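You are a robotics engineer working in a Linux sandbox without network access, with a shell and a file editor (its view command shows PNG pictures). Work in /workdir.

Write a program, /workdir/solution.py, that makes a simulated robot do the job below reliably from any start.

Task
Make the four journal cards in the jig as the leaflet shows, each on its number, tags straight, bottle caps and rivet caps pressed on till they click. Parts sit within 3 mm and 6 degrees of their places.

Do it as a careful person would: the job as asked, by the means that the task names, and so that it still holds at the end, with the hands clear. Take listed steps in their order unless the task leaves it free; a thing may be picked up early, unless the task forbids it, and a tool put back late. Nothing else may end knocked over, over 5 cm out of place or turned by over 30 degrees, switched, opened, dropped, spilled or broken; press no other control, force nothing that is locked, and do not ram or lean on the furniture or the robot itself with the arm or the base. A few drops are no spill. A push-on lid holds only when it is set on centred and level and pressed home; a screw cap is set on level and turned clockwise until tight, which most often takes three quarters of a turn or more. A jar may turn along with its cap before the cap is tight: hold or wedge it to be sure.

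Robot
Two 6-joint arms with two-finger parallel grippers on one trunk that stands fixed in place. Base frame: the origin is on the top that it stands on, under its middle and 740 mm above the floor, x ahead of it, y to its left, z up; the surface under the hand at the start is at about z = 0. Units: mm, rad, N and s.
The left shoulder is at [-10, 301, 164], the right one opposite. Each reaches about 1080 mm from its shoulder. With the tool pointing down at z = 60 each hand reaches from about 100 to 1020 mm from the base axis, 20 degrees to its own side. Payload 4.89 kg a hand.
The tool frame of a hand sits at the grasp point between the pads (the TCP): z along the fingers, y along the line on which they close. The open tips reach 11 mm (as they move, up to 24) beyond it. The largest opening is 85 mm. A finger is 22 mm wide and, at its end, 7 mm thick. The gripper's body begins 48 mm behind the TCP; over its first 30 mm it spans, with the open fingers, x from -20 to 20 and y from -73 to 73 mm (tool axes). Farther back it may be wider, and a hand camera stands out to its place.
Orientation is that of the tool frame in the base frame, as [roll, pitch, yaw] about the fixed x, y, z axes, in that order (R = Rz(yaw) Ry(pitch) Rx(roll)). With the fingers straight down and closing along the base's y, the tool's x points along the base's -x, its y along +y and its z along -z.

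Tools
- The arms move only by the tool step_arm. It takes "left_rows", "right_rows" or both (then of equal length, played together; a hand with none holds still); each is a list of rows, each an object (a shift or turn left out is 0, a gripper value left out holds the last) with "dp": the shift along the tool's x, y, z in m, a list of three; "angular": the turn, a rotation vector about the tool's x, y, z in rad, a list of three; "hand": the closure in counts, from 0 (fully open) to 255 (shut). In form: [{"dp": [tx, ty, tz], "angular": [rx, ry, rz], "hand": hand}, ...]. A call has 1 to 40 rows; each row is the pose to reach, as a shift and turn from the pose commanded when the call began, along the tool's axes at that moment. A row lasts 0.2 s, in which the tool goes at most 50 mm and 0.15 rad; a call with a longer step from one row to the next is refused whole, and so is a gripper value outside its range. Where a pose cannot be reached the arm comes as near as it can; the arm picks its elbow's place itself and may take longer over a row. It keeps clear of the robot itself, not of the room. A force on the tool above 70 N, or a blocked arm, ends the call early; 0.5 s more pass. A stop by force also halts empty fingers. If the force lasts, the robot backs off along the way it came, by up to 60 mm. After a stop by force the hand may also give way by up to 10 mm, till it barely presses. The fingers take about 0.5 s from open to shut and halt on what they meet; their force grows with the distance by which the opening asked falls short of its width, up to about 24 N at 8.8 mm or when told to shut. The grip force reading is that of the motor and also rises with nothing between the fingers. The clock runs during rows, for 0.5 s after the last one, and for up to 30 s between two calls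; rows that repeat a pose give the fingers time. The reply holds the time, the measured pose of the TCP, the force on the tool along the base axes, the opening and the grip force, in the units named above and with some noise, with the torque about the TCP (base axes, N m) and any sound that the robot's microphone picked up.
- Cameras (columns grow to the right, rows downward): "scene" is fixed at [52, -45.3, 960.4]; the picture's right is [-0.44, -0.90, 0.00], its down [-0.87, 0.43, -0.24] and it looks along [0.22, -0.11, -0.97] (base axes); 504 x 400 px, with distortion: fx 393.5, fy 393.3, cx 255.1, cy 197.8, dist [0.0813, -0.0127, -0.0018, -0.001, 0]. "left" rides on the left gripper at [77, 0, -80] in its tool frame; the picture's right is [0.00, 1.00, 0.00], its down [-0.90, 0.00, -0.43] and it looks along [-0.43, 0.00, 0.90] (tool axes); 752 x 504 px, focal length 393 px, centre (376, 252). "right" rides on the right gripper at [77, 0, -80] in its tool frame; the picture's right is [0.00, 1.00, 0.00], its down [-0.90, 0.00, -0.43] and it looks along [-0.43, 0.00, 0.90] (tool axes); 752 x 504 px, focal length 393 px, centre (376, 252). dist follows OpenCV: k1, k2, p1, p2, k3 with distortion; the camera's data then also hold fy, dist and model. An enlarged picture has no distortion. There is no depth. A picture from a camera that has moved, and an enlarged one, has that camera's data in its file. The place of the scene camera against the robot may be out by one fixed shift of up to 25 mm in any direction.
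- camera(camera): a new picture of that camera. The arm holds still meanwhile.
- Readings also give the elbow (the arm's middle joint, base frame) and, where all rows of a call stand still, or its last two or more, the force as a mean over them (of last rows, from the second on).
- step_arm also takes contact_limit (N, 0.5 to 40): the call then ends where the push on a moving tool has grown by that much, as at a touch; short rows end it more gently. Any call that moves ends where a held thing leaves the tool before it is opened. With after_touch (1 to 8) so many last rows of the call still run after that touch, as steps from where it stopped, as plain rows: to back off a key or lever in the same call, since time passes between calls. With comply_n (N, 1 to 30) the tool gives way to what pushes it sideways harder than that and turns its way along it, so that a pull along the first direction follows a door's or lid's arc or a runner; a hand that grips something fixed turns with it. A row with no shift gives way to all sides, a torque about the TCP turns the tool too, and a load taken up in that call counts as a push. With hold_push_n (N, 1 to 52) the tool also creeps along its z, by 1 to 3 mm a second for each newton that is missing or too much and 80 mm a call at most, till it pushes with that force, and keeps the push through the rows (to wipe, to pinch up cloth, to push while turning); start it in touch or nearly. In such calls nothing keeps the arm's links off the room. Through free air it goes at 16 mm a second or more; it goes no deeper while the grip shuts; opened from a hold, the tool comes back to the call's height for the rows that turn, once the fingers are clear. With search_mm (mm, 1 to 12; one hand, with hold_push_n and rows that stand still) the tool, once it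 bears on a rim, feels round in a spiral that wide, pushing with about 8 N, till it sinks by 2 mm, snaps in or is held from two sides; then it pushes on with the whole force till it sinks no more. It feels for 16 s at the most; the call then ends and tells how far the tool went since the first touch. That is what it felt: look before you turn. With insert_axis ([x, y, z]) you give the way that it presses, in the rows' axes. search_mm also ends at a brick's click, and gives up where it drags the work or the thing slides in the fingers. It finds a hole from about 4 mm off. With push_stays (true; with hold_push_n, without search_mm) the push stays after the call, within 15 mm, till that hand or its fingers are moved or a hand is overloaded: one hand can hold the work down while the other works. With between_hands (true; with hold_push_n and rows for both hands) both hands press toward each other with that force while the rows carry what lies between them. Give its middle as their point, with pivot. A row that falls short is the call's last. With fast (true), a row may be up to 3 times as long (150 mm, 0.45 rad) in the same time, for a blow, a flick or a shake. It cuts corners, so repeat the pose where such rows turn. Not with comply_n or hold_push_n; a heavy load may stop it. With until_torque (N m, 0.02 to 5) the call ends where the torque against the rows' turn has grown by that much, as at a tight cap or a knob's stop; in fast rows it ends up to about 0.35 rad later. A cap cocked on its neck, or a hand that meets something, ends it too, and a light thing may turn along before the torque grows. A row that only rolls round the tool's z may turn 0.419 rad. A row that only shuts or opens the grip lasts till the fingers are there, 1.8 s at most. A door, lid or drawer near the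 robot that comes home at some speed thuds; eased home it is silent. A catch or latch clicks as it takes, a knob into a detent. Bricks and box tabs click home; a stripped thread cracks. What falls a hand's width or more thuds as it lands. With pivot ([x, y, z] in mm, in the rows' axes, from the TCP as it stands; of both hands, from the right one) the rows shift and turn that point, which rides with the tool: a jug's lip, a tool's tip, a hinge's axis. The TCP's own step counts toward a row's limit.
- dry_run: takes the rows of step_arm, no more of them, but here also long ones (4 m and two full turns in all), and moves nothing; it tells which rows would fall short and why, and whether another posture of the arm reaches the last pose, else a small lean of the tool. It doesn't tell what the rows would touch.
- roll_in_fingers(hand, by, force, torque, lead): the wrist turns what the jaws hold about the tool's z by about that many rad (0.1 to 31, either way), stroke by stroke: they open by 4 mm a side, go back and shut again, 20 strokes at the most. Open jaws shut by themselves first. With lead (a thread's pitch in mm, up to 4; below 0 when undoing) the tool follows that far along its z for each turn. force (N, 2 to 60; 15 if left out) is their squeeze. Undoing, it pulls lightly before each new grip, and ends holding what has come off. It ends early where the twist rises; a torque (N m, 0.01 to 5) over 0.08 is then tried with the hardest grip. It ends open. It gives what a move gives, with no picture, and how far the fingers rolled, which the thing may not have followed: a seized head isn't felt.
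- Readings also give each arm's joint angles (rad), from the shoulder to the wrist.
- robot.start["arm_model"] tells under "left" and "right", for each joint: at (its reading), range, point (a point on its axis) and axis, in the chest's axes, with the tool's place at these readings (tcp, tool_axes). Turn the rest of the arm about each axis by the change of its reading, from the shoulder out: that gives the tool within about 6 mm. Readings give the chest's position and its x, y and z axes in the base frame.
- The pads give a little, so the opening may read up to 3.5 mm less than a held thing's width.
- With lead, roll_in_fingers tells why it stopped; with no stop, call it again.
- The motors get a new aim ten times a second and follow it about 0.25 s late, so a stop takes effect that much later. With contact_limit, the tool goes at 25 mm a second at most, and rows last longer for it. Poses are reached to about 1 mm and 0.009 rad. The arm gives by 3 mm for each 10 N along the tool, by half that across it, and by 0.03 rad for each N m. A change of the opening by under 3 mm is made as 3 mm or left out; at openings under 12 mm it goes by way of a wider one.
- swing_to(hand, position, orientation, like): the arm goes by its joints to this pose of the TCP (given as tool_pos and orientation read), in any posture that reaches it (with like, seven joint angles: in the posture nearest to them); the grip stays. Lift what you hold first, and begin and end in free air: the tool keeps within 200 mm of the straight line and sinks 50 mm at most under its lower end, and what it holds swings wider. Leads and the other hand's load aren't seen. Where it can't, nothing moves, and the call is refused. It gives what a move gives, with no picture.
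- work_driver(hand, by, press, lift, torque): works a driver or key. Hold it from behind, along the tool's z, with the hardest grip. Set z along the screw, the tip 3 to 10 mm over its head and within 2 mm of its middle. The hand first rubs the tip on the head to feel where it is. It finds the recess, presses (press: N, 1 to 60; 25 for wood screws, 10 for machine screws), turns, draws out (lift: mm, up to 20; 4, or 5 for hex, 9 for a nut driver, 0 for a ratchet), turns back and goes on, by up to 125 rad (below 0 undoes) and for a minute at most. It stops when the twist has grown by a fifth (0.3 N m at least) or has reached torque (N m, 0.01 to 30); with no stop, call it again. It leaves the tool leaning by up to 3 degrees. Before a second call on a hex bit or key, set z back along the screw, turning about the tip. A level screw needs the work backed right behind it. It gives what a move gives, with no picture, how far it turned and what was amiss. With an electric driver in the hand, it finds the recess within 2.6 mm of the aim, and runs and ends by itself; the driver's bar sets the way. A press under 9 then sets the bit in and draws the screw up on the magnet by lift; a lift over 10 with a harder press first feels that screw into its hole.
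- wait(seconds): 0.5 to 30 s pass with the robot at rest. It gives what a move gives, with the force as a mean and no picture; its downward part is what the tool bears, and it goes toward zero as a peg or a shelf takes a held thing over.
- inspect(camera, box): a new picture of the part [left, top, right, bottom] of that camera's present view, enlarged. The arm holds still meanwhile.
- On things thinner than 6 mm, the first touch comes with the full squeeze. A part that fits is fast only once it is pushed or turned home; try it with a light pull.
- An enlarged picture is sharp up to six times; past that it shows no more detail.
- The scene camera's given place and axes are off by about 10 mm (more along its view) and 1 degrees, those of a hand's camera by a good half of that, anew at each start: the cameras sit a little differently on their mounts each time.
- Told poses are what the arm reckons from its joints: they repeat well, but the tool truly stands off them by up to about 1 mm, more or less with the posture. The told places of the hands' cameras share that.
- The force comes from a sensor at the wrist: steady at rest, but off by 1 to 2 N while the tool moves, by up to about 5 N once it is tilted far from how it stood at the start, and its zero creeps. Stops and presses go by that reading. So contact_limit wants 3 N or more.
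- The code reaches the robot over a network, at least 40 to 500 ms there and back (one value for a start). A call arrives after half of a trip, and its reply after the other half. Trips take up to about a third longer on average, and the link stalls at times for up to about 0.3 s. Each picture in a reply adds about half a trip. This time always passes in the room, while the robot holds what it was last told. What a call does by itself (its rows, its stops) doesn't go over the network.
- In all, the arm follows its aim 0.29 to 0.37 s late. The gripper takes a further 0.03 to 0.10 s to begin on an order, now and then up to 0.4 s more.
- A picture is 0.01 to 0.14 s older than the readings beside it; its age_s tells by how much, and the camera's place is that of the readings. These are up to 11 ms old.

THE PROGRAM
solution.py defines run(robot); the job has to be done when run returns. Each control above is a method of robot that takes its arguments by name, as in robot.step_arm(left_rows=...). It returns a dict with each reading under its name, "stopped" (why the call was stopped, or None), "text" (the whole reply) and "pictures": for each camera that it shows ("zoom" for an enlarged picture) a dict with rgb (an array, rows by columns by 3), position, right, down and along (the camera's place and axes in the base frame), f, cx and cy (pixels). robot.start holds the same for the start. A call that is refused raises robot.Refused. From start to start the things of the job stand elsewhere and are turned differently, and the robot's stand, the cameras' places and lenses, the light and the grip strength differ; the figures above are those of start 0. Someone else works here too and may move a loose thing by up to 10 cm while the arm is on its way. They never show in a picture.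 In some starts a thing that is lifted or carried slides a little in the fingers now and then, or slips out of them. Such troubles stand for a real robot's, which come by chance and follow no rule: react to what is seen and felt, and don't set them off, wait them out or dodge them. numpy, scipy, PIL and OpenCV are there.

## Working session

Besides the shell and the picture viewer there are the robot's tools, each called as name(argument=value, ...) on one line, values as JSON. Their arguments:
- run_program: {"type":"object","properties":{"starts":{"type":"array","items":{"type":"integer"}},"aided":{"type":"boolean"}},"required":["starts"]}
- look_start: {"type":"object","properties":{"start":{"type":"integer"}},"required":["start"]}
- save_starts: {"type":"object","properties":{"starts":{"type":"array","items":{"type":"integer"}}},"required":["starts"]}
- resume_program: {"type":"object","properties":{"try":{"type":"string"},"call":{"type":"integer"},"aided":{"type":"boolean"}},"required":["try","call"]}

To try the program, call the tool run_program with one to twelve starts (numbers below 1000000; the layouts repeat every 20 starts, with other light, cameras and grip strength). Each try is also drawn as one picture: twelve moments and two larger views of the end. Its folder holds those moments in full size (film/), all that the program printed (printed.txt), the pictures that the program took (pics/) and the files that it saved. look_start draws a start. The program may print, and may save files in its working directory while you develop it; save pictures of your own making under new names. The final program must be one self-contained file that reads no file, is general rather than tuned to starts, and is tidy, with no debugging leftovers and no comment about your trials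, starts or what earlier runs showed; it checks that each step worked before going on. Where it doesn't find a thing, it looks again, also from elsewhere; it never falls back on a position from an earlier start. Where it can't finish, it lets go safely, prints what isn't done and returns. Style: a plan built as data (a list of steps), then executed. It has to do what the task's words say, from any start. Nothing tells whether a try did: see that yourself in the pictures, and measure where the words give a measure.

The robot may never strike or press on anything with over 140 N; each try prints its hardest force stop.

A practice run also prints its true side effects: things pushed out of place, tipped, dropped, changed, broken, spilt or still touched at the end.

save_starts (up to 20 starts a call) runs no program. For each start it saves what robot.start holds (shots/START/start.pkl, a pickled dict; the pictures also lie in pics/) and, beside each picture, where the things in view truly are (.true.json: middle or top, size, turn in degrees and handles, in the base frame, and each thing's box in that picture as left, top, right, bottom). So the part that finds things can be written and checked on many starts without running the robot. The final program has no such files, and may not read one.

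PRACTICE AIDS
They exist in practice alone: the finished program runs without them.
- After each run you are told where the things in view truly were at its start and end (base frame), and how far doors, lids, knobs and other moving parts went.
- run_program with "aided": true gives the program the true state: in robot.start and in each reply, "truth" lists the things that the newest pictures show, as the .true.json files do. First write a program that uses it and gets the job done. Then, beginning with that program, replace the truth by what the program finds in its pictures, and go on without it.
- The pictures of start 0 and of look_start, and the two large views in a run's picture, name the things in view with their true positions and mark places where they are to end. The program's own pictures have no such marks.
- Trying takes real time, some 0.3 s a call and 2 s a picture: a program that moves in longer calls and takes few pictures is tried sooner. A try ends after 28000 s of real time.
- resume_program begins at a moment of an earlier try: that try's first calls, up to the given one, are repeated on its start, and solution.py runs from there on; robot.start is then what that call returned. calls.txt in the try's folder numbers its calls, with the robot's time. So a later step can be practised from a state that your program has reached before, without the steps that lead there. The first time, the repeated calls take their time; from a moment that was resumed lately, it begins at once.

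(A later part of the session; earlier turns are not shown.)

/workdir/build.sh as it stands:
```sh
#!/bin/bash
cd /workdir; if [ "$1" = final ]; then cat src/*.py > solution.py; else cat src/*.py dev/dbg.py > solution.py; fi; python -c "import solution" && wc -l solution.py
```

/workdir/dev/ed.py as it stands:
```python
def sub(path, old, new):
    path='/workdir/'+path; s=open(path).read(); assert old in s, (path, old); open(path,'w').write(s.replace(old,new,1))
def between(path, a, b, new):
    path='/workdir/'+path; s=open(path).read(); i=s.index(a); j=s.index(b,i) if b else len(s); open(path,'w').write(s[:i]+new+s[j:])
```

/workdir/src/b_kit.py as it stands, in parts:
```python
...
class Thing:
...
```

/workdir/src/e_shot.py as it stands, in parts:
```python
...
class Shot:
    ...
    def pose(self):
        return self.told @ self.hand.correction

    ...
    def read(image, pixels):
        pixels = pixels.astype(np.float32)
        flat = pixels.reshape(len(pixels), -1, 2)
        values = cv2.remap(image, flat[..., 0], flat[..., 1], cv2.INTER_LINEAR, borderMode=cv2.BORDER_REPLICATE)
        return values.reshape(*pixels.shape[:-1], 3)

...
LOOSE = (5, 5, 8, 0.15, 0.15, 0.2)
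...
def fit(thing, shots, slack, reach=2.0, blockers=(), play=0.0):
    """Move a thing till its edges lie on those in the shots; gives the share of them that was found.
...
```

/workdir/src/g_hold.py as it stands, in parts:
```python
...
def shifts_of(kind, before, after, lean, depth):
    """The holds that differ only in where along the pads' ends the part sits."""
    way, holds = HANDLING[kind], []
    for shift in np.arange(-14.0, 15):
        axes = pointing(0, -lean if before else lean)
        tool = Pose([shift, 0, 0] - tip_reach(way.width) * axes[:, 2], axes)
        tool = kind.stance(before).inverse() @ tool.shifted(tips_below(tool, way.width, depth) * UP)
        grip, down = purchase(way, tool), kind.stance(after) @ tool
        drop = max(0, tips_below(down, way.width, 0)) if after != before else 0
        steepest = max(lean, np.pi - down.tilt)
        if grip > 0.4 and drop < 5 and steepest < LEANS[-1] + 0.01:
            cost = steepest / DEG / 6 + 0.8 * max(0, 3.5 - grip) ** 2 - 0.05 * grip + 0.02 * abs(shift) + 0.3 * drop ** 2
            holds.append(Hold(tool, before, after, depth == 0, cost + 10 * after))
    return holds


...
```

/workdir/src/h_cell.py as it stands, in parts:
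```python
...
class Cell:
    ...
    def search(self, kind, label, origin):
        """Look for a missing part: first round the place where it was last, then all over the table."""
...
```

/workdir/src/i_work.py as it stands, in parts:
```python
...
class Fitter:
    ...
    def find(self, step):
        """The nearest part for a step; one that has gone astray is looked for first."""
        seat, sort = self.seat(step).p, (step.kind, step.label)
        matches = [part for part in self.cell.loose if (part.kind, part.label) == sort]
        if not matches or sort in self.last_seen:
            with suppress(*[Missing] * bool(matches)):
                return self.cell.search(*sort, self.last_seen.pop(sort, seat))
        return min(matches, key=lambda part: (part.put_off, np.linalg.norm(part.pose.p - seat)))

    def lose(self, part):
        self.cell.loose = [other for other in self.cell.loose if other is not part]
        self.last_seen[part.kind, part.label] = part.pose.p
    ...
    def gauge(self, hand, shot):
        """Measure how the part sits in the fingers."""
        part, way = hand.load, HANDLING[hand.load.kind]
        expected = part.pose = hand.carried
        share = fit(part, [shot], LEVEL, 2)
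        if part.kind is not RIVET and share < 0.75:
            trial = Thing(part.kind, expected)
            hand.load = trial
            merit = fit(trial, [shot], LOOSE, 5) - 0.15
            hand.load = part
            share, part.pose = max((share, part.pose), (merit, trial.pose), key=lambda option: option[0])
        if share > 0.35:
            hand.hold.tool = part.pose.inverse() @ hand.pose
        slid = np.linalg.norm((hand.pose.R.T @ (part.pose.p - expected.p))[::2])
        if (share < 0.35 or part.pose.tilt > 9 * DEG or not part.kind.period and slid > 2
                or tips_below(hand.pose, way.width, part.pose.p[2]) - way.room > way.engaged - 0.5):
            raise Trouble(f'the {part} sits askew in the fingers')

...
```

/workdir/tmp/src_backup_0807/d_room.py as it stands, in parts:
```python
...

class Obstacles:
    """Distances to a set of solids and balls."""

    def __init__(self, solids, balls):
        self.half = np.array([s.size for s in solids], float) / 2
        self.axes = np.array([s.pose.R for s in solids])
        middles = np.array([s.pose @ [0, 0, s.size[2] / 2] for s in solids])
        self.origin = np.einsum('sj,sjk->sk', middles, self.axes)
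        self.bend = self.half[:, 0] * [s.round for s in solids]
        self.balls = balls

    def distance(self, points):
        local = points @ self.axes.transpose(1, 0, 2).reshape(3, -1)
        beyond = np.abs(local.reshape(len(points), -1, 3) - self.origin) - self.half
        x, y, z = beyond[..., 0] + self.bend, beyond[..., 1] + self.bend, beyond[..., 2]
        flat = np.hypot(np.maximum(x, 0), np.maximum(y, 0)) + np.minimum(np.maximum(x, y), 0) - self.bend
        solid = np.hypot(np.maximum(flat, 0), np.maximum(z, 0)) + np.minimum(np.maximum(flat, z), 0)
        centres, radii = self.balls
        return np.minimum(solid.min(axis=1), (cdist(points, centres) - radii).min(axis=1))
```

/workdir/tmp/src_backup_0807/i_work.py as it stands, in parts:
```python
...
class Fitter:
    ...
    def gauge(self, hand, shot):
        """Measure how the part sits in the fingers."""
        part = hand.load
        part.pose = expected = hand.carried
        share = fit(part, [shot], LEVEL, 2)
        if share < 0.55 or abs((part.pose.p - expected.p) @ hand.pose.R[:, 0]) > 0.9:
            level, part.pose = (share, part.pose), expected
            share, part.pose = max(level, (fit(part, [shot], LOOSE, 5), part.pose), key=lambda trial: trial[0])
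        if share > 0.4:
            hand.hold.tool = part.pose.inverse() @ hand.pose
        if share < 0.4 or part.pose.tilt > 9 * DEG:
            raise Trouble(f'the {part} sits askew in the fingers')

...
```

```bash
cd /workdir && python - <<'EOF'
exec(open('dev/ed.py').read())
sub('src/i_work.py', """        if not matches or sort in self.last_seen:
            with suppress(*[Missing] * bool(matches)):
                return self.cell.search(*sort, self.last_seen.pop(sort, seat))
""", """        if not matches or sort in self.last_seen:
            try:
                return self.cell.search(*sort, self.last_seen.pop(sort, seat))
            except Missing:
                if not matches:
                    raise
""")
sub('src/i_work.py', """            trial = Thing(part.kind, expected)
            hand.load = trial
            merit = fit(trial, [shot], LOOSE, 5) - 0.15
            hand.load = part
            share, part.pose = max((share, part.pose), (merit, trial.pose), key=lambda option: option[0])
""", """            level, part.pose = (share, part.pose), expected
            share, part.pose = max(level, (fit(part, [shot], LOOSE, 5) - 0.15, part.pose), key=lambda trial: trial[0])
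""")
sub('src/g_hold.py', "0.8 * max(0, 3.5 - grip) ** 2", "1.5 * max(0, 3.5 - grip) ** 2")
EOF
./build.sh && (python dev/t_plan.py 7 > tmp/s1.txt 2>&1 & python -m cProfile -s tottime dev/t_plan.py 4 > tmp/s2.txt 2>&1; wait); cat tmp/s1.txt | cut -c1-170; head -24 tmp/s2.txt | cut -c1-150
```

```text
1968 solution.py
7 40.5
   rivet cap on card 9 [ 445. -525.] 5.0 left lean 48 cam up yaw 2 grip -1.4 depth 14.6 HAUL [-56.38  20.52   0.  ] 26.0s
   rivet cap on card 9 [ 389. -504.] 9.0 left lean 18 cam down yaw 100 grip 3.6 depth -0.0 direct 0.9s
4 52.0
   rivet cap on card 3 [ 172. -490.] 13.1 left lean 44 cam down yaw -1 grip -2.0 depth 12.7 HAUL [ 56.38 -20.52   0.  ] 19.9s
   rivet cap on card 3 [ 228. -511.] 10.5 left lean 18 cam down yaw 70 grip 2.9 depth 0.0 direct 1.2s
   rivet cap on card 9 [ 527. -442.] 8.2 left lean 30 cam down yaw 170 grip 3.9 depth -0.0 RELAY 0>0 15.5s
   rivet cap on card 9 [ 470. -226.] -0.5 right lean 0 cam down yaw -150 grip 6.5 depth -0.0 direct 0.8s
         6600557 function calls (6580994 primitive calls) in 53.097 seconds

   Ordered by: internal time

   ncalls  tottime  percall  cumtime  percall filename:lineno(function)
    11631   24.121    0.002   30.361    0.003 <string>:379(distance)
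   148823    5.569    0.000    5.569    0.000 {method 'reduce' of 'numpy.ufunc' objects}
     3009    4.105    0.001   45.529    0.015 <string>:829(clearance)
    11631    3.957    0.000    3.957    0.000 {built-in method scipy.spatial._distance_pybind.cdist_euclidean}
    96480    3.252    0.000    3.616    0.000 <string>:271(joints)
    74433    0.834    0.000    1.342    0.000 function_base.py:26(linspace)
   202133    0.801    0.000    0.915    0.000 <string>:81(__matmul__)
   558393    0.705    0.000    0.705    0.000 {built-in method numpy.array}
     1501    0.684    0.000   48.237    0.032 <string>:1391(strain)
    12812    0.643    0.000    3.892    0.000 _linalg.py:2623(norm)
     1504    0.591    0.000    1.431    0.001 <string>:1106(near)
    13122    0.568    0.000    1.317    0.000 <string>:327(rods)
    10256    0.459    0.000    0.459    0.000 {built-in method numpy._core._multiarray_umath.c_einsum}
     4374    0.414    0.000    1.648    0.000 <string>:300(frames)
```

```bash
cd /workdir && python - <<'EOF'
exec(open('dev/ed.py').read())
between('src/d_room.py', '    def __init__(self, solids, balls):', None, '''    def __init__(self, solids, balls):
        axes, half = np.array([s.pose.R for s in solids]), np.array([s.size for s in solids], float) / 2
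        middles = np.array([s.pose @ [0, 0, s.size[2] / 2] for s in solids])
        self.axes = axes.transpose(2, 0, 1).astype(np.float32)
        self.origin = np.einsum('sj,sjk->ks', middles, axes)[..., None].astype(np.float32)
        self.bend = (half[:, :1] * [[s.round] for s in solids]).astype(np.float32)
        self.half = half.T[..., None].astype(np.float32)
        self.balls = balls

    def distance(self, points):
        x, y, z = np.abs(self.axes @ points.T.astype(np.float32) - self.origin) - self.half
        solid = beyond(beyond(x + self.bend, y + self.bend) - self.bend, z)
        centres, radii = self.balls
        return np.minimum(solid.min(axis=0), (cdist(points, centres) - radii).min(axis=1))
''')
sub('src/d_room.py', 'class Obstacles:', '''def beyond(one, two):
    """The signed distance from a square corner, given those from its two faces."""
    return np.sqrt(np.maximum(one, 0) ** 2 + np.maximum(two, 0) ** 2) + np.minimum(np.maximum(one, two), 0)


class Obstacles:''')
EOF
./build.sh && python dev/t_plan.py 4 | cut -c1-150
```

```text
1971 solution.py
4 19.7
   rivet cap on card 3 [ 172. -490.] 13.1 left lean 44 cam down yaw -1 grip -2.0 depth 12.7 HAUL [ 56.38 -20.52   0.  ] 6.4s
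   rivet cap on card 3 [ 228. -511.] 10.5 left lean 18 cam down yaw 70 grip 2.9 depth 0.0 direct 0.5s
   rivet cap on card 9 [ 527. -442.] 8.2 left lean 30 cam down yaw 170 grip 3.9 depth -0.0 RELAY 0>0 5.9s
   rivet cap on card 9 [ 470. -226.] -0.5 right lean 0 cam down yaw -150 grip 6.5 depth -0.0 direct 0.4s
```

run_program(starts=[2,3,4,6,7,10,15,19], aided=true)

```text
start 2: the program crashed; ended at 44 s after 21 calls; force stops 0; side effects: none; picture: runs/027_start2/film.png
truly, at the start (base frame, mm): number eight card middle [356.0, 151.0, 23.0], turned -91.0 degrees; yellow daisy middle [316.0, -337.0, 19.0], turned -90.0 degrees; wish tag middle [424.0, 139.0, 19.0], turned -91.0 degrees; number five card middle [270.0, 152.0, 23.0], turned -91.0 degrees; white daisy middle [452.0, -337.0, 19.0], turned -90.0 degrees; wish tag middle [423.0, 49.0, 19.0], turned -91.0 degrees; number three card middle [355.0, 39.0, 23.0], turned -91.0 degrees; orange daisy middle [248.0, -337.0, 19.0], turned -90.0 degrees; wish tag middle [474.0, 139.0, 19.0], turned -91.0 degrees; number nine card middle [269.0, 40.0, 23.0], turned -91.0 degrees; pink daisy middle [384.0, -337.0, 19.0], turned -90.0 degrees; wish tag middle [473.0, 49.0, 19.0], turned -91.0 degrees; navy bottle cap middle [248.0, -403.0, 19.0], turned -90.0 degrees; navy bottle cap middle [316.0, -403.0, 19.0], turned -90.0 degrees; brass rivet cap middle [472.0, -248.0, 5.0], turned 79.0 degrees; navy bottle cap middle [384.0, -403.0, 19.0], turned -90.0 degrees
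truly, at the end (base frame, mm): number eight card middle [356.0, 151.0, 23.0], turned -91.0 degrees; yellow daisy middle [316.0, -337.0, 19.0], turned -90.0 degrees; wish tag middle [424.0, 139.0, 19.0], turned -91.0 degrees; number five card middle [270.0, 152.0, 23.0], turned -91.0 degrees; white daisy middle [452.0, -337.0, 19.0], turned -90.0 degrees; wish tag middle [423.0, 49.0, 19.0], turned -91.0 degrees; number three card middle [355.0, 39.0, 23.0], turned -91.0 degrees; orange daisy middle [248.0, -337.0, 19.0], turned -90.0 degrees; wish tag middle [474.0, 139.0, 19.0], turned -91.0 degrees; number nine card middle [269.0, 40.0, 23.0], turned -91.0 degrees; pink daisy middle [384.0, -337.0, 19.0], turned -90.0 degrees; wish tag middle [473.0, 49.0, 19.0], turned -91.0 degrees; navy bottle cap middle [248.0, -403.0, 19.0], turned -90.0 degrees; brass rivet cap middle [163.0, -344.0, 5.0], turned -44.0 degrees; brass rivet cap middle [472.0, -248.0, 5.0], turned 79.0 degrees; brass rivet cap middle [593.0, -401.0, 5.0], turned 155.0 degrees
troubles 0 real 17
Traceback (most recent call last):
  File "solution.py", line 1962, in run
    _run(Spy())
    ~~~~^^^^^^^
  File "solution.py", line 1872, in run
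    cell.survey()
    ~~~~~~~~~~~^^
  File "solution.py", line 1916, in new
    r = old(*a, **k)
  File "solution.py", line 1177, in survey
    self.align(hand, jig, overview)
    ~~~~~~~~~~^^^^^^^^^^^^^^^^^^^^^
  File "solution.py", line 1916, in new
    r = old(*a, **k)
  File "solution.py", line 1240, in align
    hand.white = np.median([tint(shot, pocket, 16)[::6] for shot in shots for pocket in pockets], axis=(0, 1))
                 ~~~~~~~~~^^^^^^^^^^^^^^^^^^^^^^^^^^^^^^^^^^^^^^^^^^^^^^^^^^^^^^^^^^^^^^^^^^^^^^^^^^^^^^^^^^^^
ValueError: setting an array element with a sequence. The requested array has an inhomogeneous shape after 1 dimensions. The detected shape was (28,) + inhomogeneous part.

start 3: the program crashed; ended at 42 s after 21 calls; force stops 0; side effects: none; picture: runs/027_start3/film.png
truly, at the start (base frame, mm): number eight card middle [279.0, 137.0, 23.0], turned -87.0 degrees; yellow daisy middle [316.0, -337.0, 19.0], turned -90.0 degrees; wish tag middle [347.0, 129.0, 19.0], turned -87.0 degrees; number five card middle [193.0, 133.0, 23.0], turned -87.0 degrees; white daisy middle [452.0, -337.0, 19.0], turned -90.0 degrees; wish tag middle [351.0, 39.0, 19.0], turned -87.0 degrees; number three card middle [284.0, 25.0, 23.0], turned -87.0 degrees; orange daisy middle [248.0, -337.0, 19.0], turned -90.0 degrees; wish tag middle [397.0, 131.0, 19.0], turned -87.0 degrees; number nine card middle [198.0, 21.0, 23.0], turned -87.0 degrees; pink daisy middle [384.0, -337.0, 19.0], turned -90.0 degrees; wish tag middle [401.0, 41.0, 19.0], turned -87.0 degrees; navy bottle cap middle [248.0, -403.0, 19.0], turned -90.0 degrees; brass rivet cap middle [493.0, -183.0, 5.0], turned 70.0 degrees; navy bottle cap middle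 [316.0, -403.0, 19.0], turned -90.0 degrees; brass rivet cap middle [490.0, -282.0, 5.0], turned -145.0 degrees
truly, at the end (base frame, mm): yellow daisy middle [316.0, -337.0, 19.0], turned -90.0 degrees; number five card middle [193.0, 133.0, 23.0], turned -87.0 degrees; wish tag middle [351.0, 39.0, 19.0], turned -87.0 degrees; number three card middle [284.0, 25.0, 23.0], turned -87.0 degrees; orange daisy middle [248.0, -337.0, 19.0], turned -90.0 degrees; wish tag middle [397.0, 131.0, 19.0], turned -87.0 degrees; number nine card middle [198.0, 21.0, 23.0], turned -87.0 degrees; pink daisy middle [384.0, -337.0, 19.0], turned -90.0 degrees; wish tag middle [401.0, 41.0, 19.0], turned -87.0 degrees; navy bottle cap middle [248.0, -403.0, 19.0], turned -90.0 degrees; brass rivet cap middle [493.0, -183.0, 5.0], turned 70.0 degrees; brass rivet cap middle [490.0, -282.0, 5.0], turned -145.0 degrees; brass rivet cap middle [109.0, -264.0, 5.0], turned 21.0 degrees; trimmings rest middle [350.0, -395.0, 10.0], turned -90.0 degrees; card rest middle [287.0, 81.0, 9.0], turned -87.0 degrees; card leaflet middle [620.0, -247.0, 133.0], turned -90.0 degrees
troubles 0 real 17
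Traceback (most recent call last):
  File "solution.py", line 1962, in run
    _run(Spy())
    ~~~~^^^^^^^
  File "solution.py", line 1872, in run
    cell.survey()
    ~~~~~~~~~~~^^
  File "solution.py", line 1916, in new
    r = old(*a, **k)
  File "solution.py", line 1177, in survey
    self.align(hand, jig, overview)
    ~~~~~~~~~~^^^^^^^^^^^^^^^^^^^^^
  File "solution.py", line 1916, in new
    r = old(*a, **k)
  File "solution.py", line 1240, in align
    hand.white = np.median([tint(shot, pocket, 16)[::6] for shot in shots for pocket in pockets], axis=(0, 1))
                 ~~~~~~~~~^^^^^^^^^^^^^^^^^^^^^^^^^^^^^^^^^^^^^^^^^^^^^^^^^^^^^^^^^^^^^^^^^^^^^^^^^^^^^^^^^^^^
ValueError: setting an array element with a sequence. The requested array has an inhomogeneous shape after 1 dimensions. The detected shape was (28,) + inhomogeneous part.

start 4: the program crashed; ended at 70 s after 36 calls; force stops 0; side effects: none; picture: runs/027_start4/film.png
truly, at the start (base frame, mm): number eight card middle [289.0, 141.0, 23.0], turned -85.0 degrees; yellow daisy middle [281.0, -353.0, 19.0], turned -94.0 degrees; wish tag middle [358.0, 136.0, 19.0], turned -85.0 degrees; number five card middle [204.0, 134.0, 23.0], turned -85.0 degrees; white daisy middle [416.0, -362.0, 19.0], turned -94.0 degrees; wish tag middle [366.0, 46.0, 19.0], turned -85.0 degrees; number three card middle [299.0, 30.0, 23.0], turned -85.0 degrees; orange daisy middle [213.0, -348.0, 19.0], turned -94.0 degrees; wish tag middle [408.0, 140.0, 19.0], turned -85.0 degrees; number nine card middle [214.0, 22.0, 23.0], turned -85.0 degrees; pink daisy middle [348.0, -357.0, 19.0], turned -94.0 degrees; wish tag middle [416.0, 51.0, 19.0], turned -85.0 degrees; navy bottle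 cap middle [208.0, -414.0, 19.0], turned -94.0 degrees; brass rivet cap middle [528.0, -446.0, 5.0], turned 47.0 degrees; navy bottle cap middle [276.0, -419.0, 19.0], turned -94.0 degrees; brass rivet cap middle [457.0, -121.0, 5.0], turned -88.0 degrees
truly, at the end (base frame, mm): yellow daisy middle [281.0, -353.0, 19.0], turned -94.0 degrees; wish tag middle [358.0, 136.0, 19.0], turned -85.0 degrees; number five card middle [204.0, 134.0, 23.0], turned -85.0 degrees; white daisy middle [416.0, -362.0, 19.0], turned -94.0 degrees; wish tag middle [366.0, 46.0, 19.0], turned -85.0 degrees; number three card middle [299.0, 30.0, 23.0], turned -85.0 degrees; orange daisy middle [213.0, -348.0, 19.0], turned -94.0 degrees; wish tag middle [408.0, 140.0, 19.0], turned -85.0 degrees; number nine card middle [214.0, 22.0, 23.0], turned -85.0 degrees; pink daisy middle [348.0, -357.0, 19.0], turned -94.0 degrees; wish tag middle [416.0, 51.0, 19.0], turned -85.0 degrees; navy bottle cap middle [208.0, -414.0, 19.0], turned -94.0 degrees; brass rivet cap middle [528.0, -446.0, 5.0], turned 47.0 degrees; navy bottle cap middle [276.0, -419.0, 19.0], turned -94.0 degrees; brass rivet cap middle [457.0, -121.0, 5.0], turned -88.0 degrees; navy bottle cap middle [344.0, -423.0, 19.0], turned -94.0 degrees
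troubles 0 real 30
Traceback (most recent call last):
  File "solution.py", line 1962, in run
    _run(Spy())
    ~~~~^^^^^^^
  File "solution.py", line 1872, in run
    cell.survey()
    ~~~~~~~~~~~^^
  File "solution.py", line 1916, in new
    r = old(*a, **k)
  File "solution.py", line 1177, in survey
    self.align(hand, jig, overview)
    ~~~~~~~~~~^^^^^^^^^^^^^^^^^^^^^
  File "solution.py", line 1916, in new
    r = old(*a, **k)
  File "solution.py", line 1240, in align
    hand.white = np.median([tint(shot, pocket, 16)[::6] for shot in shots for pocket in pockets], axis=(0, 1))
                 ~~~~~~~~~^^^^^^^^^^^^^^^^^^^^^^^^^^^^^^^^^^^^^^^^^^^^^^^^^^^^^^^^^^^^^^^^^^^^^^^^^^^^^^^^^^^^
ValueError: setting an array element with a sequence. The requested array has an inhomogeneous shape after 1 dimensions. The detected shape was (28,) + inhomogeneous part.

start 6: the program crashed; ended at 44 s after 21 calls; force stops 0; side effects: none; picture: runs/027_start6/film.png
truly, at the start (base frame, mm): number eight card middle [222.0, 143.0, 23.0], turned -90.0 degrees; yellow daisy middle [241.0, -340.0, 19.0], turned -86.0 degrees; wish tag middle [290.0, 133.0, 19.0], turned -90.0 degrees; number five card middle [136.0, 143.0, 23.0], turned -90.0 degrees; white daisy middle [377.0, -330.0, 19.0], turned -86.0 degrees; wish tag middle [290.0, 43.0, 19.0], turned -90.0 degrees; number three card middle [223.0, 31.0, 23.0], turned -90.0 degrees; orange daisy middle [173.0, -345.0, 19.0], turned -86.0 degrees; wish tag middle [340.0, 133.0, 19.0], turned -90.0 degrees; number nine card middle [137.0, 31.0, 23.0], turned -90.0 degrees; pink daisy middle [309.0, -335.0, 19.0], turned -86.0 degrees; wish tag middle [340.0, 43.0, 19.0], turned -90.0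 degrees; navy bottle cap middle [178.0, -411.0, 19.0], turned -86.0 degrees; brass rivet cap middle [206.0, -250.0, 5.0], turned -172.0 degrees; navy bottle cap middle [246.0, -406.0, 19.0], turned -86.0 degrees; brass rivet cap middle [473.0, -190.0, 5.0], turned -113.0 degrees
truly, at the end (base frame, mm): number eight card middle [222.0, 143.0, 23.0], turned -90.0 degrees; yellow daisy middle [241.0, -340.0, 19.0], turned -86.0 degrees; wish tag middle [290.0, 133.0, 19.0], turned -90.0 degrees; number five card middle [136.0, 143.0, 23.0], turned -90.0 degrees; white daisy middle [377.0, -330.0, 19.0], turned -86.0 degrees; wish tag middle [290.0, 43.0, 19.0], turned -90.0 degrees; number three card middle [223.0, 31.0, 23.0], turned -90.0 degrees; orange daisy middle [173.0, -345.0, 19.0], turned -86.0 degrees; wish tag middle [340.0, 133.0, 19.0], turned -90.0 degrees; number nine card middle [137.0, 31.0, 23.0], turned -90.0 degrees; pink daisy middle [309.0, -335.0, 19.0], turned -86.0 degrees; wish tag middle [340.0, 43.0, 19.0], turned -90.0 degrees; navy bottle cap middle [178.0, -411.0, 19.0], turned -86.0 degrees; brass rivet cap middle [206.0, -250.0, 5.0], turned -172.0 degrees; navy bottle cap middle [246.0, -406.0, 19.0], turned -86.0 degrees; brass rivet cap middle [473.0, -190.0, 5.0], turned -113.0 degrees
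troubles 0 real 18
Traceback (most recent call last):
  File "solution.py", line 1962, in run
    _run(Spy())
    ~~~~^^^^^^^
  File "solution.py", line 1872, in run
    cell.survey()
    ~~~~~~~~~~~^^
  File "solution.py", line 1916, in new
    r = old(*a, **k)
  File "solution.py", line 1177, in survey
    self.align(hand, jig, overview)
    ~~~~~~~~~~^^^^^^^^^^^^^^^^^^^^^
  File "solution.py", line 1916, in new
    r = old(*a, **k)
  File "solution.py", line 1240, in align
    hand.white = np.median([tint(shot, pocket, 16)[::6] for shot in shots for pocket in pockets], axis=(0, 1))
                 ~~~~~~~~~^^^^^^^^^^^^^^^^^^^^^^^^^^^^^^^^^^^^^^^^^^^^^^^^^^^^^^^^^^^^^^^^^^^^^^^^^^^^^^^^^^^^
ValueError: setting an array element with a sequence. The requested array has an inhomogeneous shape after 1 dimensions. The detected shape was (28,) + inhomogeneous part.

start 7: the program crashed; ended at 40 s after 21 calls; force stops 0; side effects: none; picture: runs/027_start7/film.png
truly, at the start (base frame, mm): number eight card middle [347.0, 150.0, 23.0], turned -94.0 degrees; yellow daisy middle [325.0, -324.0, 19.0], turned -92.0 degrees; wish tag middle [415.0, 135.0, 19.0], turned -94.0 degrees; number five card middle [262.0, 156.0, 23.0], turned -94.0 degrees; white daisy middle [461.0, -329.0, 19.0], turned -92.0 degrees; wish tag middle [409.0, 45.0, 19.0], turned -94.0 degrees; number three card middle [340.0, 38.0, 23.0], turned -94.0 degrees; orange daisy middle [257.0, -322.0, 19.0], turned -92.0 degrees; wish tag middle [464.0, 131.0, 19.0], turned -94.0 degrees; number nine card middle [254.0, 44.0, 23.0], turned -94.0 degrees; pink daisy middle [393.0, -327.0, 19.0], turned -92.0 degrees; wish tag middle [458.0, 41.0, 19.0], turned -94.0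 degrees; navy bottle cap middle [255.0, -388.0, 19.0], turned -92.0 degrees; brass rivet cap middle [163.0, -195.0, 5.0], turned -20.0 degrees; navy bottle cap middle [323.0, -390.0, 19.0], turned -92.0 degrees; brass rivet cap middle [445.0, -525.0, 5.0], turned 75.0 degrees
truly, at the end (base frame, mm): number eight card middle [347.0, 150.0, 23.0], turned -94.0 degrees; yellow daisy middle [325.0, -324.0, 19.0], turned -92.0 degrees; wish tag middle [415.0, 135.0, 19.0], turned -94.0 degrees; number five card middle [262.0, 156.0, 23.0], turned -94.0 degrees; white daisy middle [461.0, -329.0, 19.0], turned -92.0 degrees; wish tag middle [409.0, 45.0, 19.0], turned -94.0 degrees; number three card middle [340.0, 38.0, 23.0], turned -94.0 degrees; orange daisy middle [257.0, -322.0, 19.0], turned -92.0 degrees; wish tag middle [464.0, 131.0, 19.0], turned -94.0 degrees; number nine card middle [254.0, 44.0, 23.0], turned -94.0 degrees; pink daisy middle [393.0, -327.0, 19.0], turned -92.0 degrees; wish tag middle [458.0, 41.0, 19.0], turned -94.0 degrees; navy bottle cap middle [255.0, -388.0, 19.0], turned -92.0 degrees; brass rivet cap middle [163.0, -195.0, 5.0], turned -20.0 degrees; navy bottle cap middle [323.0, -390.0, 19.0], turned -92.0 degrees; navy bottle cap middle [459.0, -395.0, 19.0], turned -92.0 degrees
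troubles 0 real 17
Traceback (most recent call last):
  File "solution.py", line 1962, in run
    _run(Spy())
    ~~~~^^^^^^^
  File "solution.py", line 1872, in run
    cell.survey()
    ~~~~~~~~~~~^^
  File "solution.py", line 1916, in new
    r = old(*a, **k)
  File "solution.py", line 1177, in survey
    self.align(hand, jig, overview)
    ~~~~~~~~~~^^^^^^^^^^^^^^^^^^^^^
  File "solution.py", line 1916, in new
    r = old(*a, **k)
  File "solution.py", line 1240, in align
    hand.white = np.median([tint(shot, pocket, 16)[::6] for shot in shots for pocket in pockets], axis=(0, 1))
                 ~~~~~~~~~^^^^^^^^^^^^^^^^^^^^^^^^^^^^^^^^^^^^^^^^^^^^^^^^^^^^^^^^^^^^^^^^^^^^^^^^^^^^^^^^^^^^
ValueError: setting an array element with a sequence. The requested array has an inhomogeneous shape after 1 dimensions. The detected shape was (28,) + inhomogeneous part.

start 10: the program crashed; ended at 86 s after 36 calls; force stops 0; side effects: none; picture: runs/027_start10/film.png
truly, at the start (base frame, mm): number eight card middle [337.0, -139.0, 23.0], turned -91.0 degrees; yellow daisy middle [316.0, -637.0, 19.0], turned -90.0 degrees; wish tag middle [405.0, -152.0, 19.0], turned -91.0 degrees; number five card middle [251.0, -138.0, 23.0], turned -91.0 degrees; white daisy middle [452.0, -637.0, 19.0], turned -90.0 degrees; wish tag middle [403.0, -242.0, 19.0], turned -91.0 degrees; number three card middle [334.0, -251.0, 23.0], turned -91.0 degrees; orange daisy middle [248.0, -637.0, 19.0], turned -90.0 degrees; wish tag middle [455.0, -153.0, 19.0], turned -91.0 degrees; number nine card middle [249.0, -250.0, 23.0], turned -91.0 degrees; pink daisy middle [384.0, -637.0, 19.0], turned -90.0 degrees; wish tag middle [453.0, -243.0, 19.0],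 turned -91.0 degrees; navy bottle cap middle [248.0, -703.0, 19.0], turned -90.0 degrees; brass rivet cap middle [495.0, -532.0, 5.0], turned 148.0 degrees; navy bottle cap middle [316.0, -703.0, 19.0], turned -90.0 degrees; brass rivet cap middle [423.0, -769.0, 14.0], turned 41.0 degrees
truly, at the end (base frame, mm): number eight card middle [337.0, -139.0, 23.0], turned -91.0 degrees; yellow daisy middle [316.0, -637.0, 19.0], turned -90.0 degrees; wish tag middle [405.0, -152.0, 19.0], turned -91.0 degrees; number five card middle [251.0, -138.0, 23.0], turned -91.0 degrees; white daisy middle [452.0, -637.0, 19.0], turned -90.0 degrees; wish tag middle [403.0, -242.0, 19.0], turned -91.0 degrees; number three card middle [334.0, -251.0, 23.0], turned -91.0 degrees; orange daisy middle [248.0, -637.0, 19.0], turned -90.0 degrees; wish tag middle [455.0, -153.0, 19.0], turned -91.0 degrees; number nine card middle [249.0, -250.0, 23.0], turned -91.0 degrees; pink daisy middle [384.0, -637.0, 19.0], turned -90.0 degrees; wish tag middle [453.0, -243.0, 19.0], turned -91.0 degrees; navy bottle cap middle [248.0, -703.0, 19.0], turned -90.0 degrees; navy bottle cap middle [316.0, -703.0, 19.0], turned -90.0 degrees; brass rivet cap middle [423.0, -769.0, 14.0], turned 41.0 degrees; navy bottle cap middle [384.0, -703.0, 19.0], turned -90.0 degrees
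troubles 0 real 34
Traceback (most recent call last):
  File "solution.py", line 1962, in run
    _run(Spy())
    ~~~~^^^^^^^
  File "solution.py", line 1872, in run
    cell.survey()
    ~~~~~~~~~~~^^
  File "solution.py", line 1916, in new
    r = old(*a, **k)
  File "solution.py", line 1177, in survey
    self.align(hand, jig, overview)
    ~~~~~~~~~~^^^^^^^^^^^^^^^^^^^^^
  File "solution.py", line 1916, in new
    r = old(*a, **k)
  File "solution.py", line 1240, in align
    hand.white = np.median([tint(shot, pocket, 16)[::6] for shot in shots for pocket in pockets], axis=(0, 1))
                 ~~~~~~~~~^^^^^^^^^^^^^^^^^^^^^^^^^^^^^^^^^^^^^^^^^^^^^^^^^^^^^^^^^^^^^^^^^^^^^^^^^^^^^^^^^^^^
ValueError: setting an array element with a sequence. The requested array has an inhomogeneous shape after 1 dimensions. The detected shape was (28,) + inhomogeneous part.

start 15: the program crashed; ended at 38 s after 21 calls; force stops 0; side effects: none; picture: runs/027_start15/film.png
truly, at the start (base frame, mm): number eight card middle [350.0, 156.0, 23.0], turned -91.0 degrees; yellow daisy middle [301.0, -323.0, 19.0], turned -92.0 degrees; wish tag middle [418.0, 144.0, 19.0], turned -91.0 degrees; number five card middle [264.0, 157.0, 23.0], turned -91.0 degrees; white daisy middle [437.0, -329.0, 19.0], turned -92.0 degrees; wish tag middle [416.0, 54.0, 19.0], turned -91.0 degrees; number three card middle [348.0, 44.0, 23.0], turned -91.0 degrees; orange daisy middle [233.0, -321.0, 19.0], turned -92.0 degrees; wish tag middle [468.0, 143.0, 19.0], turned -91.0 degrees; number nine card middle [262.0, 45.0, 23.0], turned -91.0 degrees; pink daisy middle [369.0, -326.0, 19.0], turned -92.0 degrees; wish tag middle [466.0, 53.0, 19.0], turned -91.0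 degrees; navy bottle cap middle [231.0, -387.0, 19.0], turned -92.0 degrees; brass rivet cap middle [612.0, -435.0, 5.0], turned 159.0 degrees; navy bottle cap middle [299.0, -389.0, 19.0], turned -92.0 degrees; brass rivet cap middle [226.0, -210.0, 5.0], turned 42.0 degrees
truly, at the end (base frame, mm): number eight card middle [350.0, 156.0, 23.0], turned -91.0 degrees; yellow daisy middle [301.0, -323.0, 19.0], turned -92.0 degrees; wish tag middle [418.0, 144.0, 19.0], turned -91.0 degrees; number five card middle [264.0, 157.0, 23.0], turned -91.0 degrees; white daisy middle [437.0, -329.0, 19.0], turned -92.0 degrees; wish tag middle [416.0, 54.0, 19.0], turned -91.0 degrees; number three card middle [348.0, 44.0, 23.0], turned -91.0 degrees; orange daisy middle [233.0, -321.0, 19.0], turned -92.0 degrees; wish tag middle [468.0, 143.0, 19.0], turned -91.0 degrees; number nine card middle [262.0, 45.0, 23.0], turned -91.0 degrees; pink daisy middle [369.0, -326.0, 19.0], turned -92.0 degrees; wish tag middle [466.0, 53.0, 19.0], turned -91.0 degrees; navy bottle cap middle [231.0, -387.0, 19.0], turned -92.0 degrees; brass rivet cap middle [612.0, -435.0, 5.0], turned 159.0 degrees; navy bottle cap middle [299.0, -389.0, 19.0], turned -92.0 degrees; brass rivet cap middle [226.0, -210.0, 5.0], turned 42.0 degrees
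troubles 0 real 15
Traceback (most recent call last):
  File "solution.py", line 1962, in run
    _run(Spy())
    ~~~~^^^^^^^
  File "solution.py", line 1872, in run
    cell.survey()
    ~~~~~~~~~~~^^
  File "solution.py", line 1916, in new
    r = old(*a, **k)
  File "solution.py", line 1177, in survey
    self.align(hand, jig, overview)
    ~~~~~~~~~~^^^^^^^^^^^^^^^^^^^^^
  File "solution.py", line 1916, in new
    r = old(*a, **k)
  File "solution.py", line 1240, in align
    hand.white = np.median([tint(shot, pocket, 16)[::6] for shot in shots for pocket in pockets], axis=(0, 1))
                 ~~~~~~~~~^^^^^^^^^^^^^^^^^^^^^^^^^^^^^^^^^^^^^^^^^^^^^^^^^^^^^^^^^^^^^^^^^^^^^^^^^^^^^^^^^^^^
ValueError: setting an array element with a sequence. The requested array has an inhomogeneous shape after 1 dimensions. The detected shape was (28,) + inhomogeneous part.

start 19: the program crashed; ended at 40 s after 21 calls; force stops 0; side effects: none; picture: runs/027_start19/film.png
truly, at the start (base frame, mm): number eight card middle [338.0, 146.0, 23.0], turned -93.0 degrees; yellow daisy middle [322.0, -346.0, 19.0], turned -91.0 degrees; wish tag middle [406.0, 132.0, 19.0], turned -93.0 degrees; number five card middle [252.0, 150.0, 23.0], turned -93.0 degrees; white daisy middle [458.0, -348.0, 19.0], turned -91.0 degrees; wish tag middle [402.0, 42.0, 19.0], turned -93.0 degrees; number three card middle [333.0, 35.0, 23.0], turned -93.0 degrees; orange daisy middle [254.0, -345.0, 19.0], turned -91.0 degrees; wish tag middle [456.0, 130.0, 19.0], turned -93.0 degrees; number nine card middle [247.0, 38.0, 23.0], turned -93.0 degrees; pink daisy middle [390.0, -347.0, 19.0], turned -91.0 degrees; wish tag middle [452.0, 40.0, 19.0], turned -93.0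 degrees; navy bottle cap middle [253.0, -411.0, 19.0], turned -91.0 degrees; brass rivet cap middle [147.0, -124.0, 5.0], turned -132.0 degrees; navy bottle cap middle [321.0, -412.0, 19.0], turned -91.0 degrees; brass rivet cap middle [478.0, -476.0, 14.0], turned -137.0 degrees
truly, at the end (base frame, mm): number eight card middle [338.0, 146.0, 23.0], turned -93.0 degrees; yellow daisy middle [322.0, -346.0, 19.0], turned -91.0 degrees; wish tag middle [406.0, 132.0, 19.0], turned -93.0 degrees; number five card middle [252.0, 150.0, 23.0], turned -93.0 degrees; wish tag middle [402.0, 42.0, 19.0], turned -93.0 degrees; number three card middle [333.0, 35.0, 23.0], turned -93.0 degrees; orange daisy middle [254.0, -345.0, 19.0], turned -91.0 degrees; wish tag middle [456.0, 130.0, 19.0], turned -93.0 degrees; number nine card middle [247.0, 38.0, 23.0], turned -93.0 degrees; pink daisy middle [390.0, -347.0, 19.0], turned -91.0 degrees; wish tag middle [452.0, 40.0, 19.0], turned -93.0 degrees; navy bottle cap middle [253.0, -411.0, 19.0], turned -91.0 degrees; brass rivet cap middle [147.0, -124.0, 5.0], turned -132.0 degrees; brass rivet cap middle [478.0, -476.0, 14.0], turned -137.0 degrees; brass rivet cap middle [600.0, -402.0, 5.0], turned 145.0 degrees; navy bottle cap middle [457.0, -414.0, 19.0], turned -91.0 degrees
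troubles 0 real 18
Traceback (most recent call last):
  File "solution.py", line 1962, in run
    _run(Spy())
    ~~~~^^^^^^^
  File "solution.py", line 1872, in run
    cell.survey()
    ~~~~~~~~~~~^^
  File "solution.py", line 1916, in new
    r = old(*a, **k)
  File "solution.py", line 1177, in survey
    self.align(hand, jig, overview)
    ~~~~~~~~~~^^^^^^^^^^^^^^^^^^^^^
  File "solution.py", line 1916, in new
    r = old(*a, **k)
  File "solution.py", line 1240, in align
    hand.white = np.median([tint(shot, pocket, 16)[::6] for shot in shots for pocket in pockets], axis=(0, 1))
                 ~~~~~~~~~^^^^^^^^^^^^^^^^^^^^^^^^^^^^^^^^^^^^^^^^^^^^^^^^^^^^^^^^^^^^^^^^^^^^^^^^^^^^^^^^^^^^
ValueError: setting an array element with a sequence. The requested array has an inhomogeneous shape after 1 dimensions. The detected shape was (28,) + inhomogeneous part.
```

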